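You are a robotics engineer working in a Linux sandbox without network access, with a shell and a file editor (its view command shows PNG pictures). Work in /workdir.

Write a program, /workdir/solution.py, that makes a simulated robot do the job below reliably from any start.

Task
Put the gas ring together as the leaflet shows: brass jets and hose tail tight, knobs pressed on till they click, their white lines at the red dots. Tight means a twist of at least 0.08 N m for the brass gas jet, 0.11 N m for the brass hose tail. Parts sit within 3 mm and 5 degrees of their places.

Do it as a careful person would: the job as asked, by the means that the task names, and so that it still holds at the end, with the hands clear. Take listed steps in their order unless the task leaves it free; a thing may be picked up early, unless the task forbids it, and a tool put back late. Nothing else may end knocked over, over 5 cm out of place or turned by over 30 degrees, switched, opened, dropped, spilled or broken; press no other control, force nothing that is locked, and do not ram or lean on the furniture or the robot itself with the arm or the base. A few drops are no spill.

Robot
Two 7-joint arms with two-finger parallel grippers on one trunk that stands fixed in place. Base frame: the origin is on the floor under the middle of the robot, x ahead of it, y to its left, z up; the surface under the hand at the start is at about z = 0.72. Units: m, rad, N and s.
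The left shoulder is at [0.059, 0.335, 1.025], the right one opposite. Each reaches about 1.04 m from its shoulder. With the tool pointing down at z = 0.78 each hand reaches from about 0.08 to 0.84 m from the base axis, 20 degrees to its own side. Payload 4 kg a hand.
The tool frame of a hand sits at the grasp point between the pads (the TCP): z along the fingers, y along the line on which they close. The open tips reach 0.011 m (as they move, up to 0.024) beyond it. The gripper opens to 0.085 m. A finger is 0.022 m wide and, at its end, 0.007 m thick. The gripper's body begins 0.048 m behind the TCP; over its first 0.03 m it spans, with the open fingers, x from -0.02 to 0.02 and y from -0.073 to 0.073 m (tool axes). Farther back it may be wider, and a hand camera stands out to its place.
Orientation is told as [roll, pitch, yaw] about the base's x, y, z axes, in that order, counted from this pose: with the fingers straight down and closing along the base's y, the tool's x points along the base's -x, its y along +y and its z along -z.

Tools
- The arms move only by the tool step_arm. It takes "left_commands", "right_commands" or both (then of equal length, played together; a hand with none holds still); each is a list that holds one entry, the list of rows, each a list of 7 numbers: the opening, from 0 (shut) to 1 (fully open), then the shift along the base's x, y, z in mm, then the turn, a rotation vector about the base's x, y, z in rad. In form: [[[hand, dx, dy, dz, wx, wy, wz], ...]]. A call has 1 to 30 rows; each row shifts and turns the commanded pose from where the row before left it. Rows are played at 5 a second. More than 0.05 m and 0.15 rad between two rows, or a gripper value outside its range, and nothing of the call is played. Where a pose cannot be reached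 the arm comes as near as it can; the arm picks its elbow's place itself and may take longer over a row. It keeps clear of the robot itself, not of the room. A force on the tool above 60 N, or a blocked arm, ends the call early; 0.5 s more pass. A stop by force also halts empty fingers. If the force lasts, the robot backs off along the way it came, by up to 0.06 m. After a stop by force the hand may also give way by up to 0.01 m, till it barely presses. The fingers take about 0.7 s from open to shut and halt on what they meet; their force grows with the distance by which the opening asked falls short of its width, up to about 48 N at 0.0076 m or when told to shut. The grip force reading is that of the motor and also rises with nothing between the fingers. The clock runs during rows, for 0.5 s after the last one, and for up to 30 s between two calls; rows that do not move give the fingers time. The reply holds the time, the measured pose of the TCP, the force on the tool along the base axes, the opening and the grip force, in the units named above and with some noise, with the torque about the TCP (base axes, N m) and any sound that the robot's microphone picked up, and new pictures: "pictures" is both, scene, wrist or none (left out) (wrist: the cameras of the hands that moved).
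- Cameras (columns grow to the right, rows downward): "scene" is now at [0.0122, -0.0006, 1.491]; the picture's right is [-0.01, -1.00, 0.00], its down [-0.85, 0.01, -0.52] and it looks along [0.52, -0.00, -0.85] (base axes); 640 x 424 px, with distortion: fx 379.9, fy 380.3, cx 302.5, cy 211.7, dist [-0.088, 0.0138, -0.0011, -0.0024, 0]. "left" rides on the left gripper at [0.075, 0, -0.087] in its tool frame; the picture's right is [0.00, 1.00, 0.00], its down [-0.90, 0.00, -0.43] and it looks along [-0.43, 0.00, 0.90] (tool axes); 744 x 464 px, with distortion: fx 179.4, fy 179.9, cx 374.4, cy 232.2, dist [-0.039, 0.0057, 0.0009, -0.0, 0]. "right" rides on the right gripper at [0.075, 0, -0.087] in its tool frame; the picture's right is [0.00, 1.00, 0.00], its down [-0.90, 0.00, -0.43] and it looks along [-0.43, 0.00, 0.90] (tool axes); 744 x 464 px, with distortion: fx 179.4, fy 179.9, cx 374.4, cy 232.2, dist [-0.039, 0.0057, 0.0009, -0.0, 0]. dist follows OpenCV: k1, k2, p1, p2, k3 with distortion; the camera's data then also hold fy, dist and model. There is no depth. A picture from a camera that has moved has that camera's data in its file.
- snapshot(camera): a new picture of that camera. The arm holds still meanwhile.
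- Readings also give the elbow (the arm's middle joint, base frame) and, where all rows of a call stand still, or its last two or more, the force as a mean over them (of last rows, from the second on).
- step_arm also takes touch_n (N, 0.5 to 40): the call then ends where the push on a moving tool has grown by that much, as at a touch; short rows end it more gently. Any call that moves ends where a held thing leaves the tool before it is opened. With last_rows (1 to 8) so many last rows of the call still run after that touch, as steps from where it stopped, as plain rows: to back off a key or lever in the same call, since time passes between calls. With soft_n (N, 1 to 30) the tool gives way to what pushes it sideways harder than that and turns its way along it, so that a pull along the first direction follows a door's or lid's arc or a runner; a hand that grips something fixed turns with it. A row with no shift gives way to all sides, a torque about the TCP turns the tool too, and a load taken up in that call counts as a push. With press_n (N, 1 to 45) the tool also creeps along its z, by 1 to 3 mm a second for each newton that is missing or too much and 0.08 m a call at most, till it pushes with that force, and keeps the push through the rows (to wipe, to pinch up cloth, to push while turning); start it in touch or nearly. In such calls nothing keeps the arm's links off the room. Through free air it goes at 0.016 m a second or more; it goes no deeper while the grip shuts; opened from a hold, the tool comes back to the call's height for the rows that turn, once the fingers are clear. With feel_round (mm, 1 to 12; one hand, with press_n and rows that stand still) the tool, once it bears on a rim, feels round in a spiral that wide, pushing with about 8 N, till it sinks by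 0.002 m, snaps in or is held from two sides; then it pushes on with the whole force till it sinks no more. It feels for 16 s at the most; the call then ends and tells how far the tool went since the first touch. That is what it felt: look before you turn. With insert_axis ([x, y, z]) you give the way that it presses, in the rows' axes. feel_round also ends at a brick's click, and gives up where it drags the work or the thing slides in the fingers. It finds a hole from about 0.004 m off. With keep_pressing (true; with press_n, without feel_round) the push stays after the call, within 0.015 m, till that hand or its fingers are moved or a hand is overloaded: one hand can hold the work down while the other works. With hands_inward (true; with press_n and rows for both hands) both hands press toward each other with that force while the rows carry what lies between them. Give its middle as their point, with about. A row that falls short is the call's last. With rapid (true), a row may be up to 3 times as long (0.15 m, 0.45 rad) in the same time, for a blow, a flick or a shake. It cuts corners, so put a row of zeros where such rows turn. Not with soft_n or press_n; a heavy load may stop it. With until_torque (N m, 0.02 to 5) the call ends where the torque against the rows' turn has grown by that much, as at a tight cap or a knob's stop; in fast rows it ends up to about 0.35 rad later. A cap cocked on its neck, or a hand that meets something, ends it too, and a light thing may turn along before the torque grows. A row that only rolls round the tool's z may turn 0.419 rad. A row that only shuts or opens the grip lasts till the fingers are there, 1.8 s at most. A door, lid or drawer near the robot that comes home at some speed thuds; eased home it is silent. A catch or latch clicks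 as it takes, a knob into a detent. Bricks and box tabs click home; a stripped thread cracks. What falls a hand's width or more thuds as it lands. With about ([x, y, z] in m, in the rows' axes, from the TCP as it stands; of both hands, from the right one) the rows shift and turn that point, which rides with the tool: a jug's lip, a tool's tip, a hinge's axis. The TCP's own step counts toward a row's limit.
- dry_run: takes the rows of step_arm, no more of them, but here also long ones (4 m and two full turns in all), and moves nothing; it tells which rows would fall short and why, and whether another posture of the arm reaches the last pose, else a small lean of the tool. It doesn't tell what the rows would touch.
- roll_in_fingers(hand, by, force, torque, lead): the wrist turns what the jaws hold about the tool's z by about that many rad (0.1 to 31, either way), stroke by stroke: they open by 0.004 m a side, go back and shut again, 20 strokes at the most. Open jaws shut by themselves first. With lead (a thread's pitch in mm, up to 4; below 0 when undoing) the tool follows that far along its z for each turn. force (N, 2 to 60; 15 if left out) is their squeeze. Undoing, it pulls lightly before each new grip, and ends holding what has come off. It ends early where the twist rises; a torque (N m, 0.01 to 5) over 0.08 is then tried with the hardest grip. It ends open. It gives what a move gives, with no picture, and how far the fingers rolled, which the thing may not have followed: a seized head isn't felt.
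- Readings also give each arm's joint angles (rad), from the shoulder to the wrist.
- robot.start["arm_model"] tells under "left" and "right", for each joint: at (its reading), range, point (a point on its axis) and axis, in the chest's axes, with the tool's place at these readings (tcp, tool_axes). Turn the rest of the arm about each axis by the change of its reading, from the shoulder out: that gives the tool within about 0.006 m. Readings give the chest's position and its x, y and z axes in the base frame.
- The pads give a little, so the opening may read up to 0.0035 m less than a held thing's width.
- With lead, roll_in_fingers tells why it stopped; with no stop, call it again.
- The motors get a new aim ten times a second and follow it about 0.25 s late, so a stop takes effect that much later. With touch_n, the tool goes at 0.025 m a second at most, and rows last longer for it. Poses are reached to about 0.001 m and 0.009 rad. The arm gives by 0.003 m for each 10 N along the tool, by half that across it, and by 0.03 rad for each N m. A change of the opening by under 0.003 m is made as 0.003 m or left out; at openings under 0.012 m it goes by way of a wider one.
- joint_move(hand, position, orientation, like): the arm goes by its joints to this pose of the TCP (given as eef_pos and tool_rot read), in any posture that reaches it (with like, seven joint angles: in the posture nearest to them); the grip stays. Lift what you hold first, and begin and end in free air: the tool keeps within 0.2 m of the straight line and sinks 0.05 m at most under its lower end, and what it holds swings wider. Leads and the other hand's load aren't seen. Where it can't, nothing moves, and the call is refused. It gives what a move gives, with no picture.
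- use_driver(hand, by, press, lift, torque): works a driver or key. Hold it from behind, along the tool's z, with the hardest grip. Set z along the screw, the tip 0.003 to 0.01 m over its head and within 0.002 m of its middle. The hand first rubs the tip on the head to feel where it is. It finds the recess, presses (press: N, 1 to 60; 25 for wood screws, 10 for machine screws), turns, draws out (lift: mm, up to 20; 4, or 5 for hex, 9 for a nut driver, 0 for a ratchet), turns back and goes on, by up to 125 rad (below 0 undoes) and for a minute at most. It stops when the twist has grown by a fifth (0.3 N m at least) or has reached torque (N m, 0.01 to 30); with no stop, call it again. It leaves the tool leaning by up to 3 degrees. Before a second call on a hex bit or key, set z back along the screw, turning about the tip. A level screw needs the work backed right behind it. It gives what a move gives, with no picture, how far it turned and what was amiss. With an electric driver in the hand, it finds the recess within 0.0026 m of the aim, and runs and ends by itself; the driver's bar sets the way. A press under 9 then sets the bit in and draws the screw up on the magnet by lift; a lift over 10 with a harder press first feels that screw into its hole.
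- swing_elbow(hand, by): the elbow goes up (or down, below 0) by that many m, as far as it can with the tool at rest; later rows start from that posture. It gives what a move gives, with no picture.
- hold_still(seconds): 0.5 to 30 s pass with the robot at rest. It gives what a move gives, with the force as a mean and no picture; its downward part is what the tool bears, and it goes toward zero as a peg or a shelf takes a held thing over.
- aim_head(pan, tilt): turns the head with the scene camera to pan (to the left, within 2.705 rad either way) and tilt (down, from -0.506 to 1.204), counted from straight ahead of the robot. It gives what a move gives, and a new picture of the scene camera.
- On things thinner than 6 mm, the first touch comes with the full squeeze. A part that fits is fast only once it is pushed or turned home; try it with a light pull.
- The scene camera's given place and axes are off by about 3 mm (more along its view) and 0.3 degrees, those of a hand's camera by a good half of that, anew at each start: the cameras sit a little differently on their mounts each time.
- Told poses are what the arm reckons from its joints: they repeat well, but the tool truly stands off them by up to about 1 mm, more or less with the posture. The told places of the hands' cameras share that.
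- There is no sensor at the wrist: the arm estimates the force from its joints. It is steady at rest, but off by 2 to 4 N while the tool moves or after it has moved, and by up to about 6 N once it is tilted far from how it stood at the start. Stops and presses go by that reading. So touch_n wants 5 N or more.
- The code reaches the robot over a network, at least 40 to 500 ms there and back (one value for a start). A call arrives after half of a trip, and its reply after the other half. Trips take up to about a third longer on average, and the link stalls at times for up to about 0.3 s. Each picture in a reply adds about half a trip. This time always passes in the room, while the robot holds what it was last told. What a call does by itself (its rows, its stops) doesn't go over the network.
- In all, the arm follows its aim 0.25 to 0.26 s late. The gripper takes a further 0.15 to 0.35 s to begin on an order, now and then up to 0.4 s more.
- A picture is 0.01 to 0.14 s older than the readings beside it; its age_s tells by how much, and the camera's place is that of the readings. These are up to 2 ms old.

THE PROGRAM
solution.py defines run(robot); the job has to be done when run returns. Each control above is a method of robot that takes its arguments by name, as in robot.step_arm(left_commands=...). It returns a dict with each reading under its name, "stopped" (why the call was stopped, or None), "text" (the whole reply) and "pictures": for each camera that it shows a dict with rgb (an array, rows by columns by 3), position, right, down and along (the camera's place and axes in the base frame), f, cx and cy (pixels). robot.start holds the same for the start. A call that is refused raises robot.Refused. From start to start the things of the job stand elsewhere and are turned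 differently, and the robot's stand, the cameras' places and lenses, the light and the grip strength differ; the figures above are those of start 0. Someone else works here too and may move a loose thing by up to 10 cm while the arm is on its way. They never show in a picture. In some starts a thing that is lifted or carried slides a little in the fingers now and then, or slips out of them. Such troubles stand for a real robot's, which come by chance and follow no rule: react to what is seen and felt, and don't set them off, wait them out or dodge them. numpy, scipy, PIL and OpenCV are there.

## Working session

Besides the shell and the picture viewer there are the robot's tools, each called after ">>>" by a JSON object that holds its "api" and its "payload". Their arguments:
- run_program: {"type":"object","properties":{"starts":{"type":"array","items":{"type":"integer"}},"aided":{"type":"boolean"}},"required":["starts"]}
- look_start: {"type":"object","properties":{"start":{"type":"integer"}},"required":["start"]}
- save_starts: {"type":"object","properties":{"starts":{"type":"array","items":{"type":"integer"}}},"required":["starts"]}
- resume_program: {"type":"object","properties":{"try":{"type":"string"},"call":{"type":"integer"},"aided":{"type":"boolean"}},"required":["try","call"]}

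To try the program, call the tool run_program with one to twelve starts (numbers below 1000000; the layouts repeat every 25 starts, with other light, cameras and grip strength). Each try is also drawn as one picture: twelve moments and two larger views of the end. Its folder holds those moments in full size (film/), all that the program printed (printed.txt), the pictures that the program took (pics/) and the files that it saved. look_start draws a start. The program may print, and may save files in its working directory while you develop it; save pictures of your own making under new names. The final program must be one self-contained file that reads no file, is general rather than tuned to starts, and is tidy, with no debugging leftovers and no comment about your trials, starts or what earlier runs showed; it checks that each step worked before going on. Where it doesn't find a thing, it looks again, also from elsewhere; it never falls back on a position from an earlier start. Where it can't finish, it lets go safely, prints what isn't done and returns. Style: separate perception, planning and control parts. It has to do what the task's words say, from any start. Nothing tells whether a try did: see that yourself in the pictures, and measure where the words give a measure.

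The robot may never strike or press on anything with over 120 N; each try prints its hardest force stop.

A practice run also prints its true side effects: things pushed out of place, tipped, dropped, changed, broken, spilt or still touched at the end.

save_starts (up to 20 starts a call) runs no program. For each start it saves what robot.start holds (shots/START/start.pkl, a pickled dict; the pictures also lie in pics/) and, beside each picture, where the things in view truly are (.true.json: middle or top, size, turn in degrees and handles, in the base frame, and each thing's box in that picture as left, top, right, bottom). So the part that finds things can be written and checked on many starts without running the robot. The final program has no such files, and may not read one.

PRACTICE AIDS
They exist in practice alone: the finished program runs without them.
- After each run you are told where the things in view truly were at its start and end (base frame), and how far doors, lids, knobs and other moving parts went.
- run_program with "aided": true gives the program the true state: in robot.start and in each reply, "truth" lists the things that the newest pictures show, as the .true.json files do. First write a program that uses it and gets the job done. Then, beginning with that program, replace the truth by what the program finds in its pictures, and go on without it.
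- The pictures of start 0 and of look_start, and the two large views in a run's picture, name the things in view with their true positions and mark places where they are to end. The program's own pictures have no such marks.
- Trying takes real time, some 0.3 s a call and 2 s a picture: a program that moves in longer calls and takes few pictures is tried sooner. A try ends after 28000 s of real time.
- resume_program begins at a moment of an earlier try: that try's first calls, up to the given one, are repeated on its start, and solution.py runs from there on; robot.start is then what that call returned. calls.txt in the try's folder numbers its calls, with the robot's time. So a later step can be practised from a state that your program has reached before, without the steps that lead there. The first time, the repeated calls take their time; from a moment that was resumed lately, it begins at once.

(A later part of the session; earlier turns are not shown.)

```bash
cd /workdir; cat dev/src/c_planning.py
```

```text
# ======================================================================================
# Planning
# ======================================================================================

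ROW_SHIFT, ROW_TURN = 0.04, 0.14
BACK_OFF = 0.06
TRAVEL_GAP = 0.02
SHORT_DROP = 0.0045
MAX_TOOL_TILT = np.radians(63)
MAX_SEATING_LEAN = np.radians(39)
SPIN_STEP = np.radians(15)
PARKING_JOINTS = np.array([0, 0.16, 0, 1.9, 0, 1.07, 1.45])
# The round parts by which a shape can be held, the widest first: a diameter and two heights, in mm.
GRIP_BANDS = {JET: [(19, 0, 13.5)], TAIL: [(22, 0, 12.5)], KNOB: [(33, 0, 16)], THROAT: [(45.6, 30, 33), (33, 2, 26)],
              LARGE_CROWN: [(60, 0, 12)], SMALL_CROWN: [(47, 0, 12)], LARGE_CAP: [(58, 6, 12.5)], SMALL_CAP: [(45, 6, 12.5)]}
# The tilt in degrees at which a part lies when it is knocked over, and one from which it falls upright.
OVERTURNED = {JET: (90, 20), TAIL: (106, 18), KNOB: (92, 25), THROAT: (80, 16), LARGE_CROWN: (180, 70),
              SMALL_CROWN: (180, 67), LARGE_CAP: (180, 75), SMALL_CAP: (180, 75)}


# ---------------------------------------------------------------- the arms

class Chain:
    """The joints and links of one arm."""

    def __init__(self, model, chest):
        self.rest, self.range = np.array(model["at"]), np.array(model["range"])
        self.points, self.axes = chest.world(np.array(model["point"])), np.array(model["axis"]) @ chest.R.T
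        self.tool = chest @ Pose(np.array(model["tcp"]), np.array(model["tool_axes"]).T)
        self.shoulder = self.points[1]
        self.upper, self.fore, self.hand = np.linalg.norm(np.diff([*self.points[1::2], self.tool.p], axis=0), axis=1)

    def forward(self, joints):
        """A point and the axis of each joint, and the tool's pose."""
        frame, points, axes = upright(np.zeros(3)), [], []
        for point, axis, angle in zip(self.points, self.axes, joints - self.rest):
            points.append(frame.world(point))
            axes.append(frame.R @ axis)
            R = turn(axis * angle)
            frame = frame @ Pose(point - R @ point, R)
        return np.array(points), np.array(axes), frame @ self.tool

    def span(self, p, R):
        """How far the wrist is from the shoulder with the tool at these poses."""
        return np.linalg.norm(p - self.hand * R[..., 2] - self.shoulder, axis=-1)

    def strain(self, p, R):
        """A cost for holding the tool at each of these poses, elbow up; infinite where the arm can't."""
        z, span = R[..., 2], self.span(p, R)
        way = unit(p - self.hand * z - self.shoulder)
        slope = np.arccos(np.clip((self.fore ** 2 + span ** 2 - self.upper ** 2) / (2 * self.fore * span), -1, 1))
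        forearm = np.cos(slope)[..., None] * way - np.sin(slope)[..., None] * unit(Z - way * way[..., 2:])
        hinge = unit(np.cross(z, forearm))
        bend, roll, tilt = np.arccos(np.clip([(forearm * z).sum(-1), (hinge * R[..., 1]).sum(-1), -z[..., 2]], -1, 1))
        across = -p[..., 1] * np.sign(self.shoulder[1])
        excess = [(span - 0.675) / 0.035, (0.42 - span) / 0.08, (0.65 - bend) / 0.25, (roll - 2.4) / 0.4, tilt / 0.6,
                  (across - 0.08) / 0.12]
        able = (span > 0.32) & (span < 0.715) & (bend > 0.3) & (bend < 1.95) & (tilt < MAX_TOOL_TILT)
        return np.where(able, (np.clip(excess, 0, None) ** 2).sum(0) + 0.03 * roll ** 2, np.inf)


def parking_pose(side, bench_y):
    """Where a hand waits while the other one works."""
    sign = SIDES[side]
    return Pose(np.array([0.4, sign * 0.34 + bench_y / 2, 0.98]), turn(Z * sign * np.radians(100)) @ TOOL_DOWN)


@dataclass(eq=False)
class Posture:
    """An arm as it stands, or as it would stand after some rows. It keeps `reserve` rad from its limits."""
    chain: Chain
    joints: np.ndarray
    tool: Pose
    wall_y: float
    other_hand: np.ndarray
    reserve: float

    def room(self, points, tool):
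        """How much room is to spare toward the wall, the robot's trunk and the waiting hand."""
        forearm_and_hand = np.array([(points[3] + points[5]) / 2, points[5], tool.p])
        return np.array([self.wall_y - 0.075 - points[3:, 1].max(), points[4:, 0].min() - 0.16,
                         np.linalg.norm((forearm_and_hand - self.other_hand)[:, :2], axis=1).min() - 0.2])

    def after(self, rows):
        """Follows the rows with the least joint motion, as the arm does; None where it can't."""
        joints, (low, high) = self.joints, self.chain.range.T + [[self.reserve], [-self.reserve]]
        low[3] += 0.13
        low, high = np.minimum(low, joints - 0.02), np.maximum(high, joints + 0.02)
        least_bend = min(0.1 + self.reserve, 0.9 * abs(joints[5]))
        least_room = np.minimum(0.1 * self.reserve, self.room(*self.chain.forward(joints)[::2]) - 0.003)
        for pose in rows + rows[-1:]:
            points, axes, tool = self.chain.forward(joints)
            jacobian = np.vstack([np.cross(axes, tool.p - points).T, axes.T])
            miss = np.concatenate([pose.p - tool.p, turn_of(pose.R @ tool.R.T)])
            step = jacobian.T @ np.linalg.solve(jacobian @ jacobian.T + 1e-7 * np.eye(6), miss)
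            joints = joints + step
            within_range = (joints > low).all() and (joints < high).all()
            regular = np.abs(step).max() < 0.8 - self.reserve and abs(joints[5]) > least_bend
            if not (within_range and regular and (self.room(points, tool) > least_room).all()):
                return None
        return replace(self, joints=joints, tool=rows[-1])


# ---------------------------------------------------------------- routes

def between(start, end, step=ROW_SHIFT, long_way=False):
    """Rows from one pose to another: the tool's z swings the shortest way while the tool rolls round it."""
    lean = swing(start.z, end.z)
    roll = Pose(start.p, (turn(lean) @ start.R).T @ end.R).yaw
    roll -= long_way * np.copysign(2 * np.pi, roll)
    count = int(max(np.linalg.norm(end.p - start.p) / step, np.hypot(np.linalg.norm(lean), roll) / ROW_TURN)) + 1
    return [Pose(start.p + share * (end.p - start.p), turn(lean * share) @ start.R @ turn(Z * roll * share))
            for share in np.arange(1, count + 1) / count]


def backed_off(tool, by=BACK_OFF):
    return tool.shifted(-by * tool.z)


def moving_points(load=None):
    """Points of the hand, open or shut, and of a body that it holds (posed in the tool's frame)."""
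    points = [hand_points(0)[0][::3], hand_points(85)[0][::3], hand_points(85)[1]]
    return np.concatenate(points + ([load.pose.world(load.shape.sparse)] if load else []))


def lifted_clear(tool, points, terrain):
    return tool.shifted(Z * max(TRAVEL_GAP - terrain.gap(tool.world(points), TRAVEL_GAP), 0))


def route(posture, goal, terrain, load=None):
    """Rows to a goal that pass just high enough over everything, and the posture there; or None."""
    points, start = moving_points(load), posture.tool
    for long_way in (False, True):
        way = [start] + between(start, goal, long_way=long_way)
        height = max(pose.p[2] + TRAVEL_GAP - terrain.gap(pose.world(points), TRAVEL_GAP) for pose in way)
        way = [pose.shifted(Z * max(height - pose.p[2], 0)) for pose in way]
        rise = between(start, way[0]) if height > start.p[2] else []
        sink = between(way[-1], goal) if height > goal.p[2] else []
        rows = rise + way[1:] + sink
        end = posture.after(rows)
        if end:
            return rows, end
    return None


def reach_in(posture, tool, terrain):
    """The posture after a route to behind a tool pose and the way in along the fingers; or None."""
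    way = route(posture, backed_off(tool), terrain)
    return way and way[1].after(between(backed_off(tool), tool))


def viewpoint(chain, point, offset, yaw, terrain, lean=0.0, aside=0.0):
    """The tool pose that has a point at an offset in its frame, leaning outward as far as reach needs."""
    outward = turn(Z * aside) @ unit((point - chain.shoulder) * (1, 1, 0))
    for angle in np.arange(lean, np.radians(50), np.radians(3)):
        R = turn(np.cross(outward, Z) * angle) @ turn(Z * yaw) @ TOOL_DOWN
        pose = lifted_clear(Pose(point - R @ offset, R), moving_points(), terrain)
        if chain.span(pose.p, pose.R) < 0.7:
            break
    return pose


def viewpoints(posture, point, offsets, terrain, screen):
    """Poses for looking at a point from several offsets: past the screen, with the hand turned as little as may be."""
    present = Pose(posture.tool.p, posture.tool.R @ TOOL_DOWN).yaw
    choices = [[viewpoint(posture.chain, point, offset, present + change, terrain) for offset in offsets]
               for change in sorted(np.radians(np.arange(-150, 181, 30)), key=abs)]
    for poses in sorted(choices, key=lambda poses: -sum(screen.shows(point, pose.world(CAMERA_AT)) for pose in poses)):
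        poses.sort(key=lambda pose: np.linalg.norm(pose.p - posture.tool.p))
        way = (None, posture)
        for pose in poses:
            way = way and route(way[1], pose, terrain)
        if way:
            return poses
    return []


# ---------------------------------------------------------------- grips

def pinch(tips, R, width):
    """The tool's pose with the middle of its fingertips at a point."""
    return Pose(tips - tip_reach(width) * R[:, 2], R)


def grips_across(shape, width, low, high):
    """Grips across a round part and clear of any wider one, leaning about the closing line: (tool, lean, cost)."""
    wider = shape.cloud[np.abs(shape.cloud[:, 1]) > width / 2 + MM]
    line = np.linspace(low, high, 25)[:, None] * Z
    leans = {sign * lean for lean in (0, 10, 19, 28, 38, 45, 53, 61, 76, 90, 106, 122, 135, 150, 165) for sign in (1, -1)}
    for lean, depth, aside in itertools.product(np.radians(sorted(leans | {180})), (0, 1.5, 3, 4.5, 6.5, 9),
                                                (-6, -3, 0, 3, 6)):
        R = turn(Y * lean) @ TOOL_DOWN
        tool = pinch(line.mean(0) + R @ (aside, 0, depth) * MM, R, width)
        x, _, z = tool.local(line).T
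        covered = ((np.abs(x) < 0.0095) & (z < tip_reach(width) - MM)).mean() * (high - low)
        short = 1 - min(covered / min(high - low, 0.009), 1)
        x, _, z = tool.local(wider).T
        if short < 0.6 and not ((np.abs(x) < 0.013) & (z < tip_reach(width) + 2 * MM)).any():
            shallow = (0.25 + 3 * np.sin(lean) ** 6) * np.exp(-depth / 3)
            yield tool, abs(lean), 3 * short + 0.03 * abs(aside) + shallow


def grips_on_wall():
    """The drip ring is too wide for the hand: it is taken by its sloping wall."""
    for roll in (np.pi / 2, -np.pi / 2):
        yield pinch(np.array([44.3, 0, 10]) * MM, turn(Y * np.radians(38)) @ turn(Z * roll) @ TOOL_DOWN, 0.006), 0, 0


def grips_on_arm():
    """The pan support is taken by one of its arms."""
    for lean, roll in itertools.product(np.radians([0, 10, -10, 19, -19, 28, -28, 38, -38]), (0, np.pi)):
        R = turn(Y * lean) @ turn(Z * roll) @ TOOL_DOWN
        yield pinch(np.array([50, 0, 61]) * MM + 0.011 * R[:, 2], R, 0.006), abs(lean), 0


class Grips:
    """The ways to hold a shape at one width: kinds of grip, each at a number of spins round the shape's axis."""

    def __init__(self, shape, band):
        self.shape, self.brush = shape, 0.0
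        self.spins = np.arange(0, 2 * np.pi - 0.01, np.pi / 2 if shape is SUPPORT else SPIN_STEP)
        if shape is DISH:
            kinds, self.width, self.opening, self.release = grips_on_wall(), 0.006, 0.0145, 0.0125
            self.brush = 0.005
        elif shape is SUPPORT:
            kinds, self.width, self.opening, self.release = grips_on_arm(), 0.006, 0.022, 0.016
        else:
            kinds, self.width = grips_across(shape, *np.array(band) * MM), band[0] * MM
            self.opening, self.release = self.width + 0.013, self.width + 0.009
        self.tools, leans, costs = zip(*kinds)
        self.leans, self.own_costs = np.array(leans), np.array(costs)[:, None]
        spun = np.array([turn(Z * spin) for spin in self.spins])
        self.p = np.array([spun @ tool.p for tool in self.tools])
        self.R = np.array([spun @ tool.R for tool in self.tools])

    def tool(self, kind, spin):
        """The tool's pose in the shape's frame."""
        return Pose(self.p[kind, spin], self.R[kind, spin])

    def costs(self, pose, chain, terrain, kinds, opening, room=1.0):
        """What each grip of these kinds costs at this pose; infinite without reach or without that share of
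        the usual room round the hand."""
        p, R = pose.world(self.p), pose.R @ self.R
        cost = np.where(kinds[:, None], chain.strain(p, R), np.inf)
        shut, (spread, hand) = hand_points(round(self.width / MM))[0], hand_points(round(opening / MM))
        for points, margin, least, plenty in ((shut[shut[:, 2] > shut[:, 2].max() - 0.007], 0, 0.0007, 0.003),
                                              (hand, 0.006, 0.003, 0.012), (spread, 0.003, 0.0007, 0.002)):
            k = np.isfinite(cost)
            gap = terrain.gap(p[k][:, None] + points @ R[k].transpose(0, 2, 1), margin * room)
            cost[k] += np.where(gap + self.brush > least * room, np.clip((plenty - gap) / plenty, 0, 2) ** 2 * 1.5, np.inf)
        return cost


@functools.cache
def grips_of(shape):
    return [Grips(shape, band) for band in GRIP_BANDS.get(shape, [None])]


def cheapest(costs):
    """The indices of the finite costs, lowest first."""
    finite = np.flatnonzero(np.isfinite(costs))
    return zip(*np.unravel_index(finite[np.argsort(costs.flat[finite])], costs.shape))


# ---------------------------------------------------------------- moving parts

@dataclass(eq=False)
class Move:
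    """An arm takes a part with the tool at `pick`, which is `hold` in the part's frame, and sets it down at `goal`."""
    side: str
    grips: Grips
    hold: Pose
    goal: Pose
    to_seat: bool
    pick: Pose


def free_spots(shape, bench, terrain):
    """Level places with room round them, on the stove's top or on the board; the handiest first."""
    corner = BOARD.boxes[0, 1]
    spots = level_grid(bench.board.p - corner, bench.board.p + corner, 0, 0.01).reshape(-1, 3)
    level = spots[:, 2] = terrain.height(spots)
    ring = headings(12) * (shape.size + 0.006)
    usable = np.minimum(np.abs(level - bench.board.p[2]), np.abs(level - bench.stove.p[2])) < MM
    usable &= (terrain.height(spots[:, None] + ring).min(1) > level - MM)
    usable &= terrain.height(spots, shape.size + 0.006) < level + MM
    crowding = sum(terrain.height(spots, shape.size + room) - level for room in (0.02, 0.04))
    cost = np.where(usable, 2 * crowding + np.linalg.norm(spots - bench.stove.world(-0.07 * X), axis=1), np.inf)
    chosen = []
    for k in cheapest(cost):
        if len(chosen) < 5 and all(np.linalg.norm(spots[k] - spot) > 0.06 for spot in chosen):
            chosen.append(spots[k])
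    return chosen


def held_above(goal, load, terrain):
    """The tool's pose with its load straight over a goal and clear of everything."""
    return lifted_clear(goal @ load.pose.inverse(), moving_points(load), terrain)


def can_carry(posture, load, goal, terrain):
    """Whether the arm, just having gripped, can take its load to the goal and draw back."""
    lifted = lifted_clear(posture.tool, moving_points(load), terrain)
    above, tool = held_above(goal, load, terrain), goal @ load.pose.inverse()
    posture = posture.after(between(posture.tool, lifted))
    way = posture and route(posture, above, terrain, load)
    return bool(way and way[1].after(between(above, tool) + between(tool, backed_off(tool))))


def pick_costs(grips, pose, postures, terrain, room, shunned):
    """For each arm, what it costs to take a part with each grip; more for grips like the shunned ones."""
    p, R = pose.world(grips.p), pose.R @ grips.R
    likeness = sum((np.linalg.norm(p - tool.p, axis=-1) < 0.03) * (R[..., 1] @ tool.R[:, 1]) ** 8 * (R[..., 2] @ tool.z) ** 8
                   for tool in shunned)
    return np.array([grips.costs(pose, posture.chain, terrain, np.ones(len(p), bool), grips.opening, room)
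                     for posture in postures.values()]) + grips.own_costs + 4 * likeness


class Pickup:
    """The ways in which the arms can take a part as it lies, and where they can bring it with each."""

    def __init__(self, shape, pose, postures, terrain, room=1.0, shunned=()):
        self.pose, self.postures, self.terrain, self.reached = pose, postures, terrain, {}
        self.picks = {grips: pick_costs(grips, pose, postures, terrain, room, shunned) for grips in grips_of(shape)}

    def first_move(self, goals, seat):
        """The cheapest move to the first of the goals for which one grip suits both ends; or None."""
        usable = [grips for grips, costs in self.picks.items() if np.isfinite(costs).any()]
        moves = (self.move_to(goal, grips, goal is seat) for goal in (goals if usable else []) for grips in usable)
        return next(filter(None, moves), None)

    def move_to(self, goal, grips, to_seat):
        sides, picks, tried = list(self.postures), self.picks[grips], set()
        kinds = grips.leans < (MAX_SEATING_LEAN if to_seat else np.inf)
        places = [grips.costs(goal, posture.chain, self.terrain, kinds & np.isfinite(pick).any(1), grips.release)
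                  for posture, pick in zip(self.postures.values(), picks)]
        costs = picks[..., None] + np.array(places)[:, :, None]
        if to_seat and grips.shape is KNOB:
            costs[..., ~np.eye(len(grips.spins), dtype=bool)] = np.inf
        for arm, kind, spin, end_spin in cheapest(costs):
            hold = grips.tool(kind, spin)
            key = (arm, hold.R.round(2).tobytes())
            if key not in self.reached:
                self.reached[key] = reach_in(self.postures[sides[arm]], self.pose @ hold, self.terrain)
            if self.reached[key] and (key, end_spin) not in tried and len(tried) < 30:
                tried.add((key, end_spin))
                end = goal @ upright(np.zeros(3), grips.spins[end_spin] - grips.spins[spin])
                if can_carry(self.reached[key], Body(grips.shape, hold.inverse()), end, self.terrain):
                    return Move(sides[arm], grips, hold, end, to_seat, self.pose @ hold)
        return None


def plan_move(body, seat, postures, bench, earlier, aside):
    """The next move of a part, or None: to its seat if one grip suits both ends; else to a free spot, upright
    or so that it rights itself; else lying to a free spot, turned so that it can be stood up from there.

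    A free spot comes first for a part that is to be set aside, or that is crooked and has once failed to go into
    its seat. Grips like those of earlier moves are shunned. Where the hand finds no room, it makes do with less."""
    shape, terrain = body.shape, bench.terrain(without=body)
    spots = free_spots(shape, bench, terrain)
    if body.pose.tilt < 0.3:
        spots = [spot for spot in spots if np.linalg.norm(spot - body.pose.p) > 0.03]

    def tilted(tilt, ways):
        turns = [turn(np.cross(Z, way) * np.radians(tilt)) for way in ways]
        return [terrain.rest(shape, Pose(spot - R @ shape.middle, R)) for spot in spots for R in turns]

    standing, lying = [upright(spot + Z * drop) for drop in (0, SHORT_DROP) for spot in spots], []
    if shape in OVERTURNED:
        lying_tilt, righting_tilt = OVERTURNED[shape]
        lying = tilted(lying_tilt, [heading(way) for way in np.radians([180, 140, 220, 100, 260])])
        standing += tilted(righting_tilt, COMPASS) if body.pose.tilt > 1 else []
    straighten = body.pose.tilt > 0.01 and any(move.to_seat for move in earlier)
    goals = standing + [seat] if aside or straighten else [seat] + standing

    @functools.cache
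    def can_stand_up(pose):
        return Pickup(shape, pose, postures, terrain).first_move(goals, seat)

    for room in (1.0, 0.5, 0.0):
        pickup = Pickup(shape, body.pose, postures, terrain, room, [move.pick for move in earlier])
        move = pickup.first_move(itertools.chain(goals, filter(can_stand_up, lying)), seat)
        if move:
            return move
    return None


# ---------------------------------------------------------------- screwing and pressing

@dataclass(eq=False)
class Stroke:
    """An arm holds a threaded part with the tool at `start` and turns it clockwise by `angle`."""
    side: str
    grips: Grips
    start: Pose
    angle: float


def arc(start, centre, angle, sink=0.0):
    """Rows that turn the tool round the vertical through a centre while it sinks."""
    count = int(abs(angle) / ROW_TURN) + 1
    return [start.turned(Z * angle * share, centre).shifted(-Z * sink * share) for share in np.arange(1, count + 1) / count]


def plan_stroke(shape, seat, postures, terrain):
    """The longest easy stroke round a seat. Far out the tool leans, and sweeps a cone; or None."""
    grips, sides, lengths = grips_of(shape)[0], list(postures), (3, 4, 6, 8, 10, 12)
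    costs = np.array([grips.own_costs + grips.costs(seat, postures[side].chain, terrain, grips.leans < MAX_SEATING_LEAN,
                                                    grips.opening) for side in sides])
    costs = np.array([np.max([np.roll(costs, k, 2) for k in range(length + 1)], 0) + 8 / length for length in lengths])
    for length, arm, kind, spin in itertools.islice(cheapest(costs), 200):
        start, angle = seat @ grips.tool(kind, spin), lengths[length] * SPIN_STEP
        posture = reach_in(postures[sides[arm]], start, terrain)
        if posture and posture.after(arc(start, seat.p, -angle)):
            return Stroke(sides[arm], grips, start, angle)
    return None


def plan_press(point, posture, terrain):
    """The tool's pose with its shut fingertips straight down on a point; or None."""
    tools = [pinch(point, turn(Z * yaw) @ TOOL_DOWN, 0) for yaw in np.arange(0, 2 * np.pi, SPIN_STEP)]
    costs = np.array([posture.chain.strain(tool.p, tool.R) + 0.3 * np.linalg.norm(turn_of(tool.R @ posture.tool.R.T))
                      for tool in tools])
    return next((tools[k] for k, in cheapest(costs) if reach_in(posture, tools[k], terrain)), None)
```

```bash
cd /workdir; cat dev/src/d_control.py
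```

```text
# ======================================================================================
# Control
# ======================================================================================

FULL_OPENING = 0.085
MAX_ROWS = 30
PLANNING_RESERVE, MOVING_RESERVE = 0.2, 0.06
LOWEST_LANDING = 8 * MM
# A part that bears no higher than this over its seat has entered it: for a shallow seat, and for a deep one.
ENTERED = (2 * MM, 5.5 * MM)
THREAD_PITCH = 1 * MM
SPARE_TURNS = 1.5
PROBING_STEPS, PROBING_STEP = 6, np.radians(5.5)
PRESSING_FORCES = (25, 35, 45)


class Hindered(Exception):
    """A move didn't go as planned."""


class Slipped(Hindered):
    """The part has left the fingers."""


class Arm:
    """One arm. Every move starts from the tool's measured pose, so errors don't add up."""

    def __init__(self, robot, side):
        self.robot, self.side, start = robot, side, robot.start
        self.chain = Chain(start["arm_model"][side], Pose(np.array(start["chest position"]), np.array(start["chest axes"]).T))
        self.mount, self.bias = np.zeros(6), np.zeros(3)
        self.partner, self.parking, self.wall_y = None, parking_pose(side, 0), np.inf
        self.load, self.width, self.sounds = None, 0.0, ""
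        self.read(start)
        self.asked = self.opening

    def read(self, reply):
        self.reply = reply
        place, angles, self.joints, self.force, self.torque, self.opening, self.squeeze = (
            np.array(reply[f"{self.side}_{name}"]) for name in
            ("eef_pos", "tool_rot", "joint angles", "contact_force", "torque", "opening", "finger_force"))
        self.tool = Pose(place - self.bias, Rotation.from_euler("xyz", angles).as_matrix() @ TOOL_DOWN)
        self.sounds += str(reply.get("heard") or "")

    def call(self, control, **arguments):
        try:
            reply = control(**arguments)
        except self.robot.Refused as refusal:
            raise Hindered(f"the robot refused a move ({refusal})") from refusal
        self.read(reply)
        self.partner.read(reply)

    def posture(self, reserve=PLANNING_RESERVE):
        return Posture(self.chain, self.joints, self.tool, self.wall_y, self.partner.parking.p, reserve)

    def view(self):
        return View(self.reply["pictures"][self.side], self.tool, float(self.opening), self.mount)

    # ------------------------------------------------------------ moving

    def play(self, poses, still=0, look=False, **options):
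        """Plays a row for each pose, then some still ones. Returns why it was stopped, or None."""
        hand = float(np.clip(self.asked / FULL_OPENING, 0, 1))
        poses = poses and between(self.tool, poses[0]) + poses[1:]
        rows = [[hand, *((b.p - a.p) / MM).tolist(), *turn_of(b.R @ a.R.T).tolist()]
                for a, b in zip([self.tool] + poses, poses)] + [[hand] + [0.0] * 6] * still
        for first in range(0, len(rows), MAX_ROWS):
            if look and first + MAX_ROWS >= len(rows):
                options["pictures"] = "wrist"
            self.call(self.robot.step_arm, **{f"{self.side}_commands": [rows[first:first + MAX_ROWS]]}, **options)
            if self.reply["stopped"]:
                break
        return self.reply["stopped"]

    def move(self, poses, look=False):
        """Plays rows through free air."""
        stopped = self.play(poses, still=2 * look, look=look)
        if stopped or np.linalg.norm(self.tool.p - poses[-1].p) > 0.015:
            raise Hindered(stopped or "the arm fell short")

    def travel(self, goal, terrain, opening=None, look=False):
        """Goes to a pose over everything that stands on the bench; returns the view from there if asked."""
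        way = route(self.posture(MOVING_RESERVE), goal, terrain, self.load)
        if not way:
            self.park(terrain)
            way = route(self.posture(MOVING_RESERVE), goal, terrain, self.load)
        if not way:
            raise Hindered("the arm has no way there")
        self.asked = self.asked if opening is None else opening
        self.move(way[0], look)
        return self.view() if look else None

    def park(self, terrain):
        """Goes to the parking pose. The last of it is by the joints, which sets the elbow up and unwinds the wrist."""
        way = route(self.posture(MOVING_RESERVE), self.parking, terrain, self.load)
        if way:
            self.move(way[0])
        else:
            self.play([self.tool.shifted(Z * (self.parking.p[2] - self.tool.p[2]))])
        if not way or np.abs(self.joints - PARKING_JOINTS).max() > 0.6:
            angles = Rotation.from_matrix(self.parking.R @ TOOL_DOWN).as_euler("xyz")
            self.call(self.robot.joint_move, hand=self.side, position=self.parking.p.tolist(),
                      orientation=angles.tolist(), like=PARKING_JOINTS.tolist())

    def feel_toward(self, goal, step, force):
        """Goes straight toward a pose till it touches something. Returns how much of the way is left."""
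        for _ in range(3):
            before = self.force
            stopped = self.play(between(self.tool, goal, step), touch_n=force)
            if not stopped or np.linalg.norm(self.force - before) > 0.6 * force or self.load and not self.holds():
                break
        return np.linalg.norm(goal.p - self.tool.p)

    def reach(self, tool):
        """Slides the open fingers in along their length; the short second leg takes out the first one's error."""
        if self.feel_toward(backed_off(tool, 0.01), 0.01, 9) > 0.004 or self.feel_toward(tool, 0.004, 8) > 0.002:
            raise Hindered("the fingers met something on their way in")

    # ------------------------------------------------------------ gripping

    def grip(self, opening):
        self.asked = opening
        self.play([], still=1)

    def clamp(self, width):
        """Shuts the fingers on something of this width. Tells whether they hold it."""
        self.width = width
        self.grip(0)
        return self.holds()

    def holds(self):
        return self.squeeze > 12 and abs(self.opening - self.width) < 0.004

    def take(self, body, hold, width):
        """Grips a body with the tool at `hold` in the body's frame."""
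        tool = body.pose @ hold
        self.reach(tool)
        if not self.clamp(width):
            raise Hindered("the fingers didn't close on the part")
        miss = tool.inverse() @ self.tool
        along_pads = Pose(miss.p * (1, 0, 1), turn(turn_of(miss.R) * Y))
        self.load = Body(body.shape, (hold @ along_pads).inverse())
        self.sounds = self.partner.sounds = ""

    def draw_out(self, terrain):
        """Lifts the load gently out of whatever it stands in, so that it can't drag that along."""
        depth = -terrain.gap((self.tool @ self.load.pose).world(self.load.shape.sparse), 0.003)
        if depth > 2 * MM and self.feel_toward(self.tool.shifted(Z * (depth + 0.006)), 0.004, 10) > 0.004:
            raise Hindered("the part is caught")

    def deliver(self, goal, terrain, into_seat=False):
        """Carries the load to a goal and lowers it till it bears. Tells whether it may be let go there.

        A part that lands on its seat's rim is felt round till it sinks in."""
        shape, tool = self.load.shape, goal @ self.load.pose.inverse()
        first_contact = max(-terrain.gap(goal.world(shape.sparse), 0.003), 0)
        lowest, highest = (1.5 * MM - LOWEST_LANDING, np.clip(0.7 * first_contact, *ENTERED)) if into_seat else (-0.02, 0.02)
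        steps = (lambda: self.draw_out(terrain),
                 lambda: self.travel(held_above(goal, self.load, terrain), terrain),
                 lambda: self.feel_toward(tool.shifted(Z * (first_contact + 0.004)), 0.01, 8),
                 lambda: self.feel_toward(tool.shifted(-Z * LOWEST_LANDING), 0.002, 5))
        try:
            for step in steps:
                if not self.holds():
                    return False
                step()
            if self.holds() and into_seat and self.tool.p[2] - tool.p[2] > highest:
                highest = max(highest, self.tool.p[2] - tool.p[2] - 2 * MM)
                self.play([], still=2, press_n=8, feel_round=3, insert_axis=[0, 0, -1])
        except Hindered:
            return False
        return self.holds() and lowest < self.tool.p[2] - tool.p[2] < highest

    def let_go(self, opening):
        self.grip(opening)
        self.load = None
        self.play(between(self.tool, backed_off(self.tool)))

    def get_free(self):
        """After a hindrance: sets down what is held just where it is, and draws back."""
        if self.load and self.holds():
            self.feel_toward(self.tool.shifted(-Z * 0.15), 0.005, 6)
        self.let_go(self.opening + 0.008 if self.squeeze > 12 else self.asked)

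    # ------------------------------------------------------------ fastening

    def twist_round(self, centre):
        return (self.torque + np.cross(self.tool.p - centre, self.force))[2]

    def resistance(self, centre, opening):
        """Turns what is gripped in short steps, then opens. Returns the twist that it withstood.

        The twist comes and goes as the pads slip over the part's facets, and the reading drifts as the
        arm moves; so the higher readings are compared with the one after the fingers have opened."""
        turning = []
        for _ in range(PROBING_STEPS):
            self.play(arc(self.tool, centre, -PROBING_STEP))
            turning.append(self.twist_round(centre))
        self.grip(opening)
        return np.mean(sorted(turning)[PROBING_STEPS // 2:]) - self.twist_round(centre)

    def screw(self, stroke, centre, depth, twist):
        """Screws a part down by a depth, and on till it withstands a twist. Tells whether it did."""
        opening, per_turn = stroke.grips.release, 2 * np.pi / stroke.angle
        free_strokes = round(per_turn * depth / THREAD_PITCH)
        self.reach(stroke.start)
        for count in range(free_strokes + int(per_turn * SPARE_TURNS)):
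            probing = count >= free_strokes
            if not self.clamp(stroke.grips.width):
                break
            self.play(arc(self.tool, centre, probing * PROBING_STEPS * PROBING_STEP - stroke.angle, sink=0.002))
            if not probing:
                self.grip(opening)
            elif self.resistance(centre, opening) > twist:
                return True
            self.move(arc(stroke.start.turned(-Z * stroke.angle, centre), centre, stroke.angle))
        return False

    def heard_click(self):
        return "snap" in self.sounds or "click" in self.sounds

    def press(self, top):
        """Pushes down on a part's top with the shut fingertips, harder and harder. Tells whether it clicked."""
        self.feel_toward(top.shifted(Z * 0.004), 0.01, 9)
        self.feel_toward(top.shifted(-Z * 0.004), 0.002, 5)
        for force in PRESSING_FORCES:
            self.play([], still=8, press_n=force)
            if self.heard_click():
                return True
        self.play([self.tool.shifted(-Z * 0.004)], still=4)
        return self.heard_click()
```

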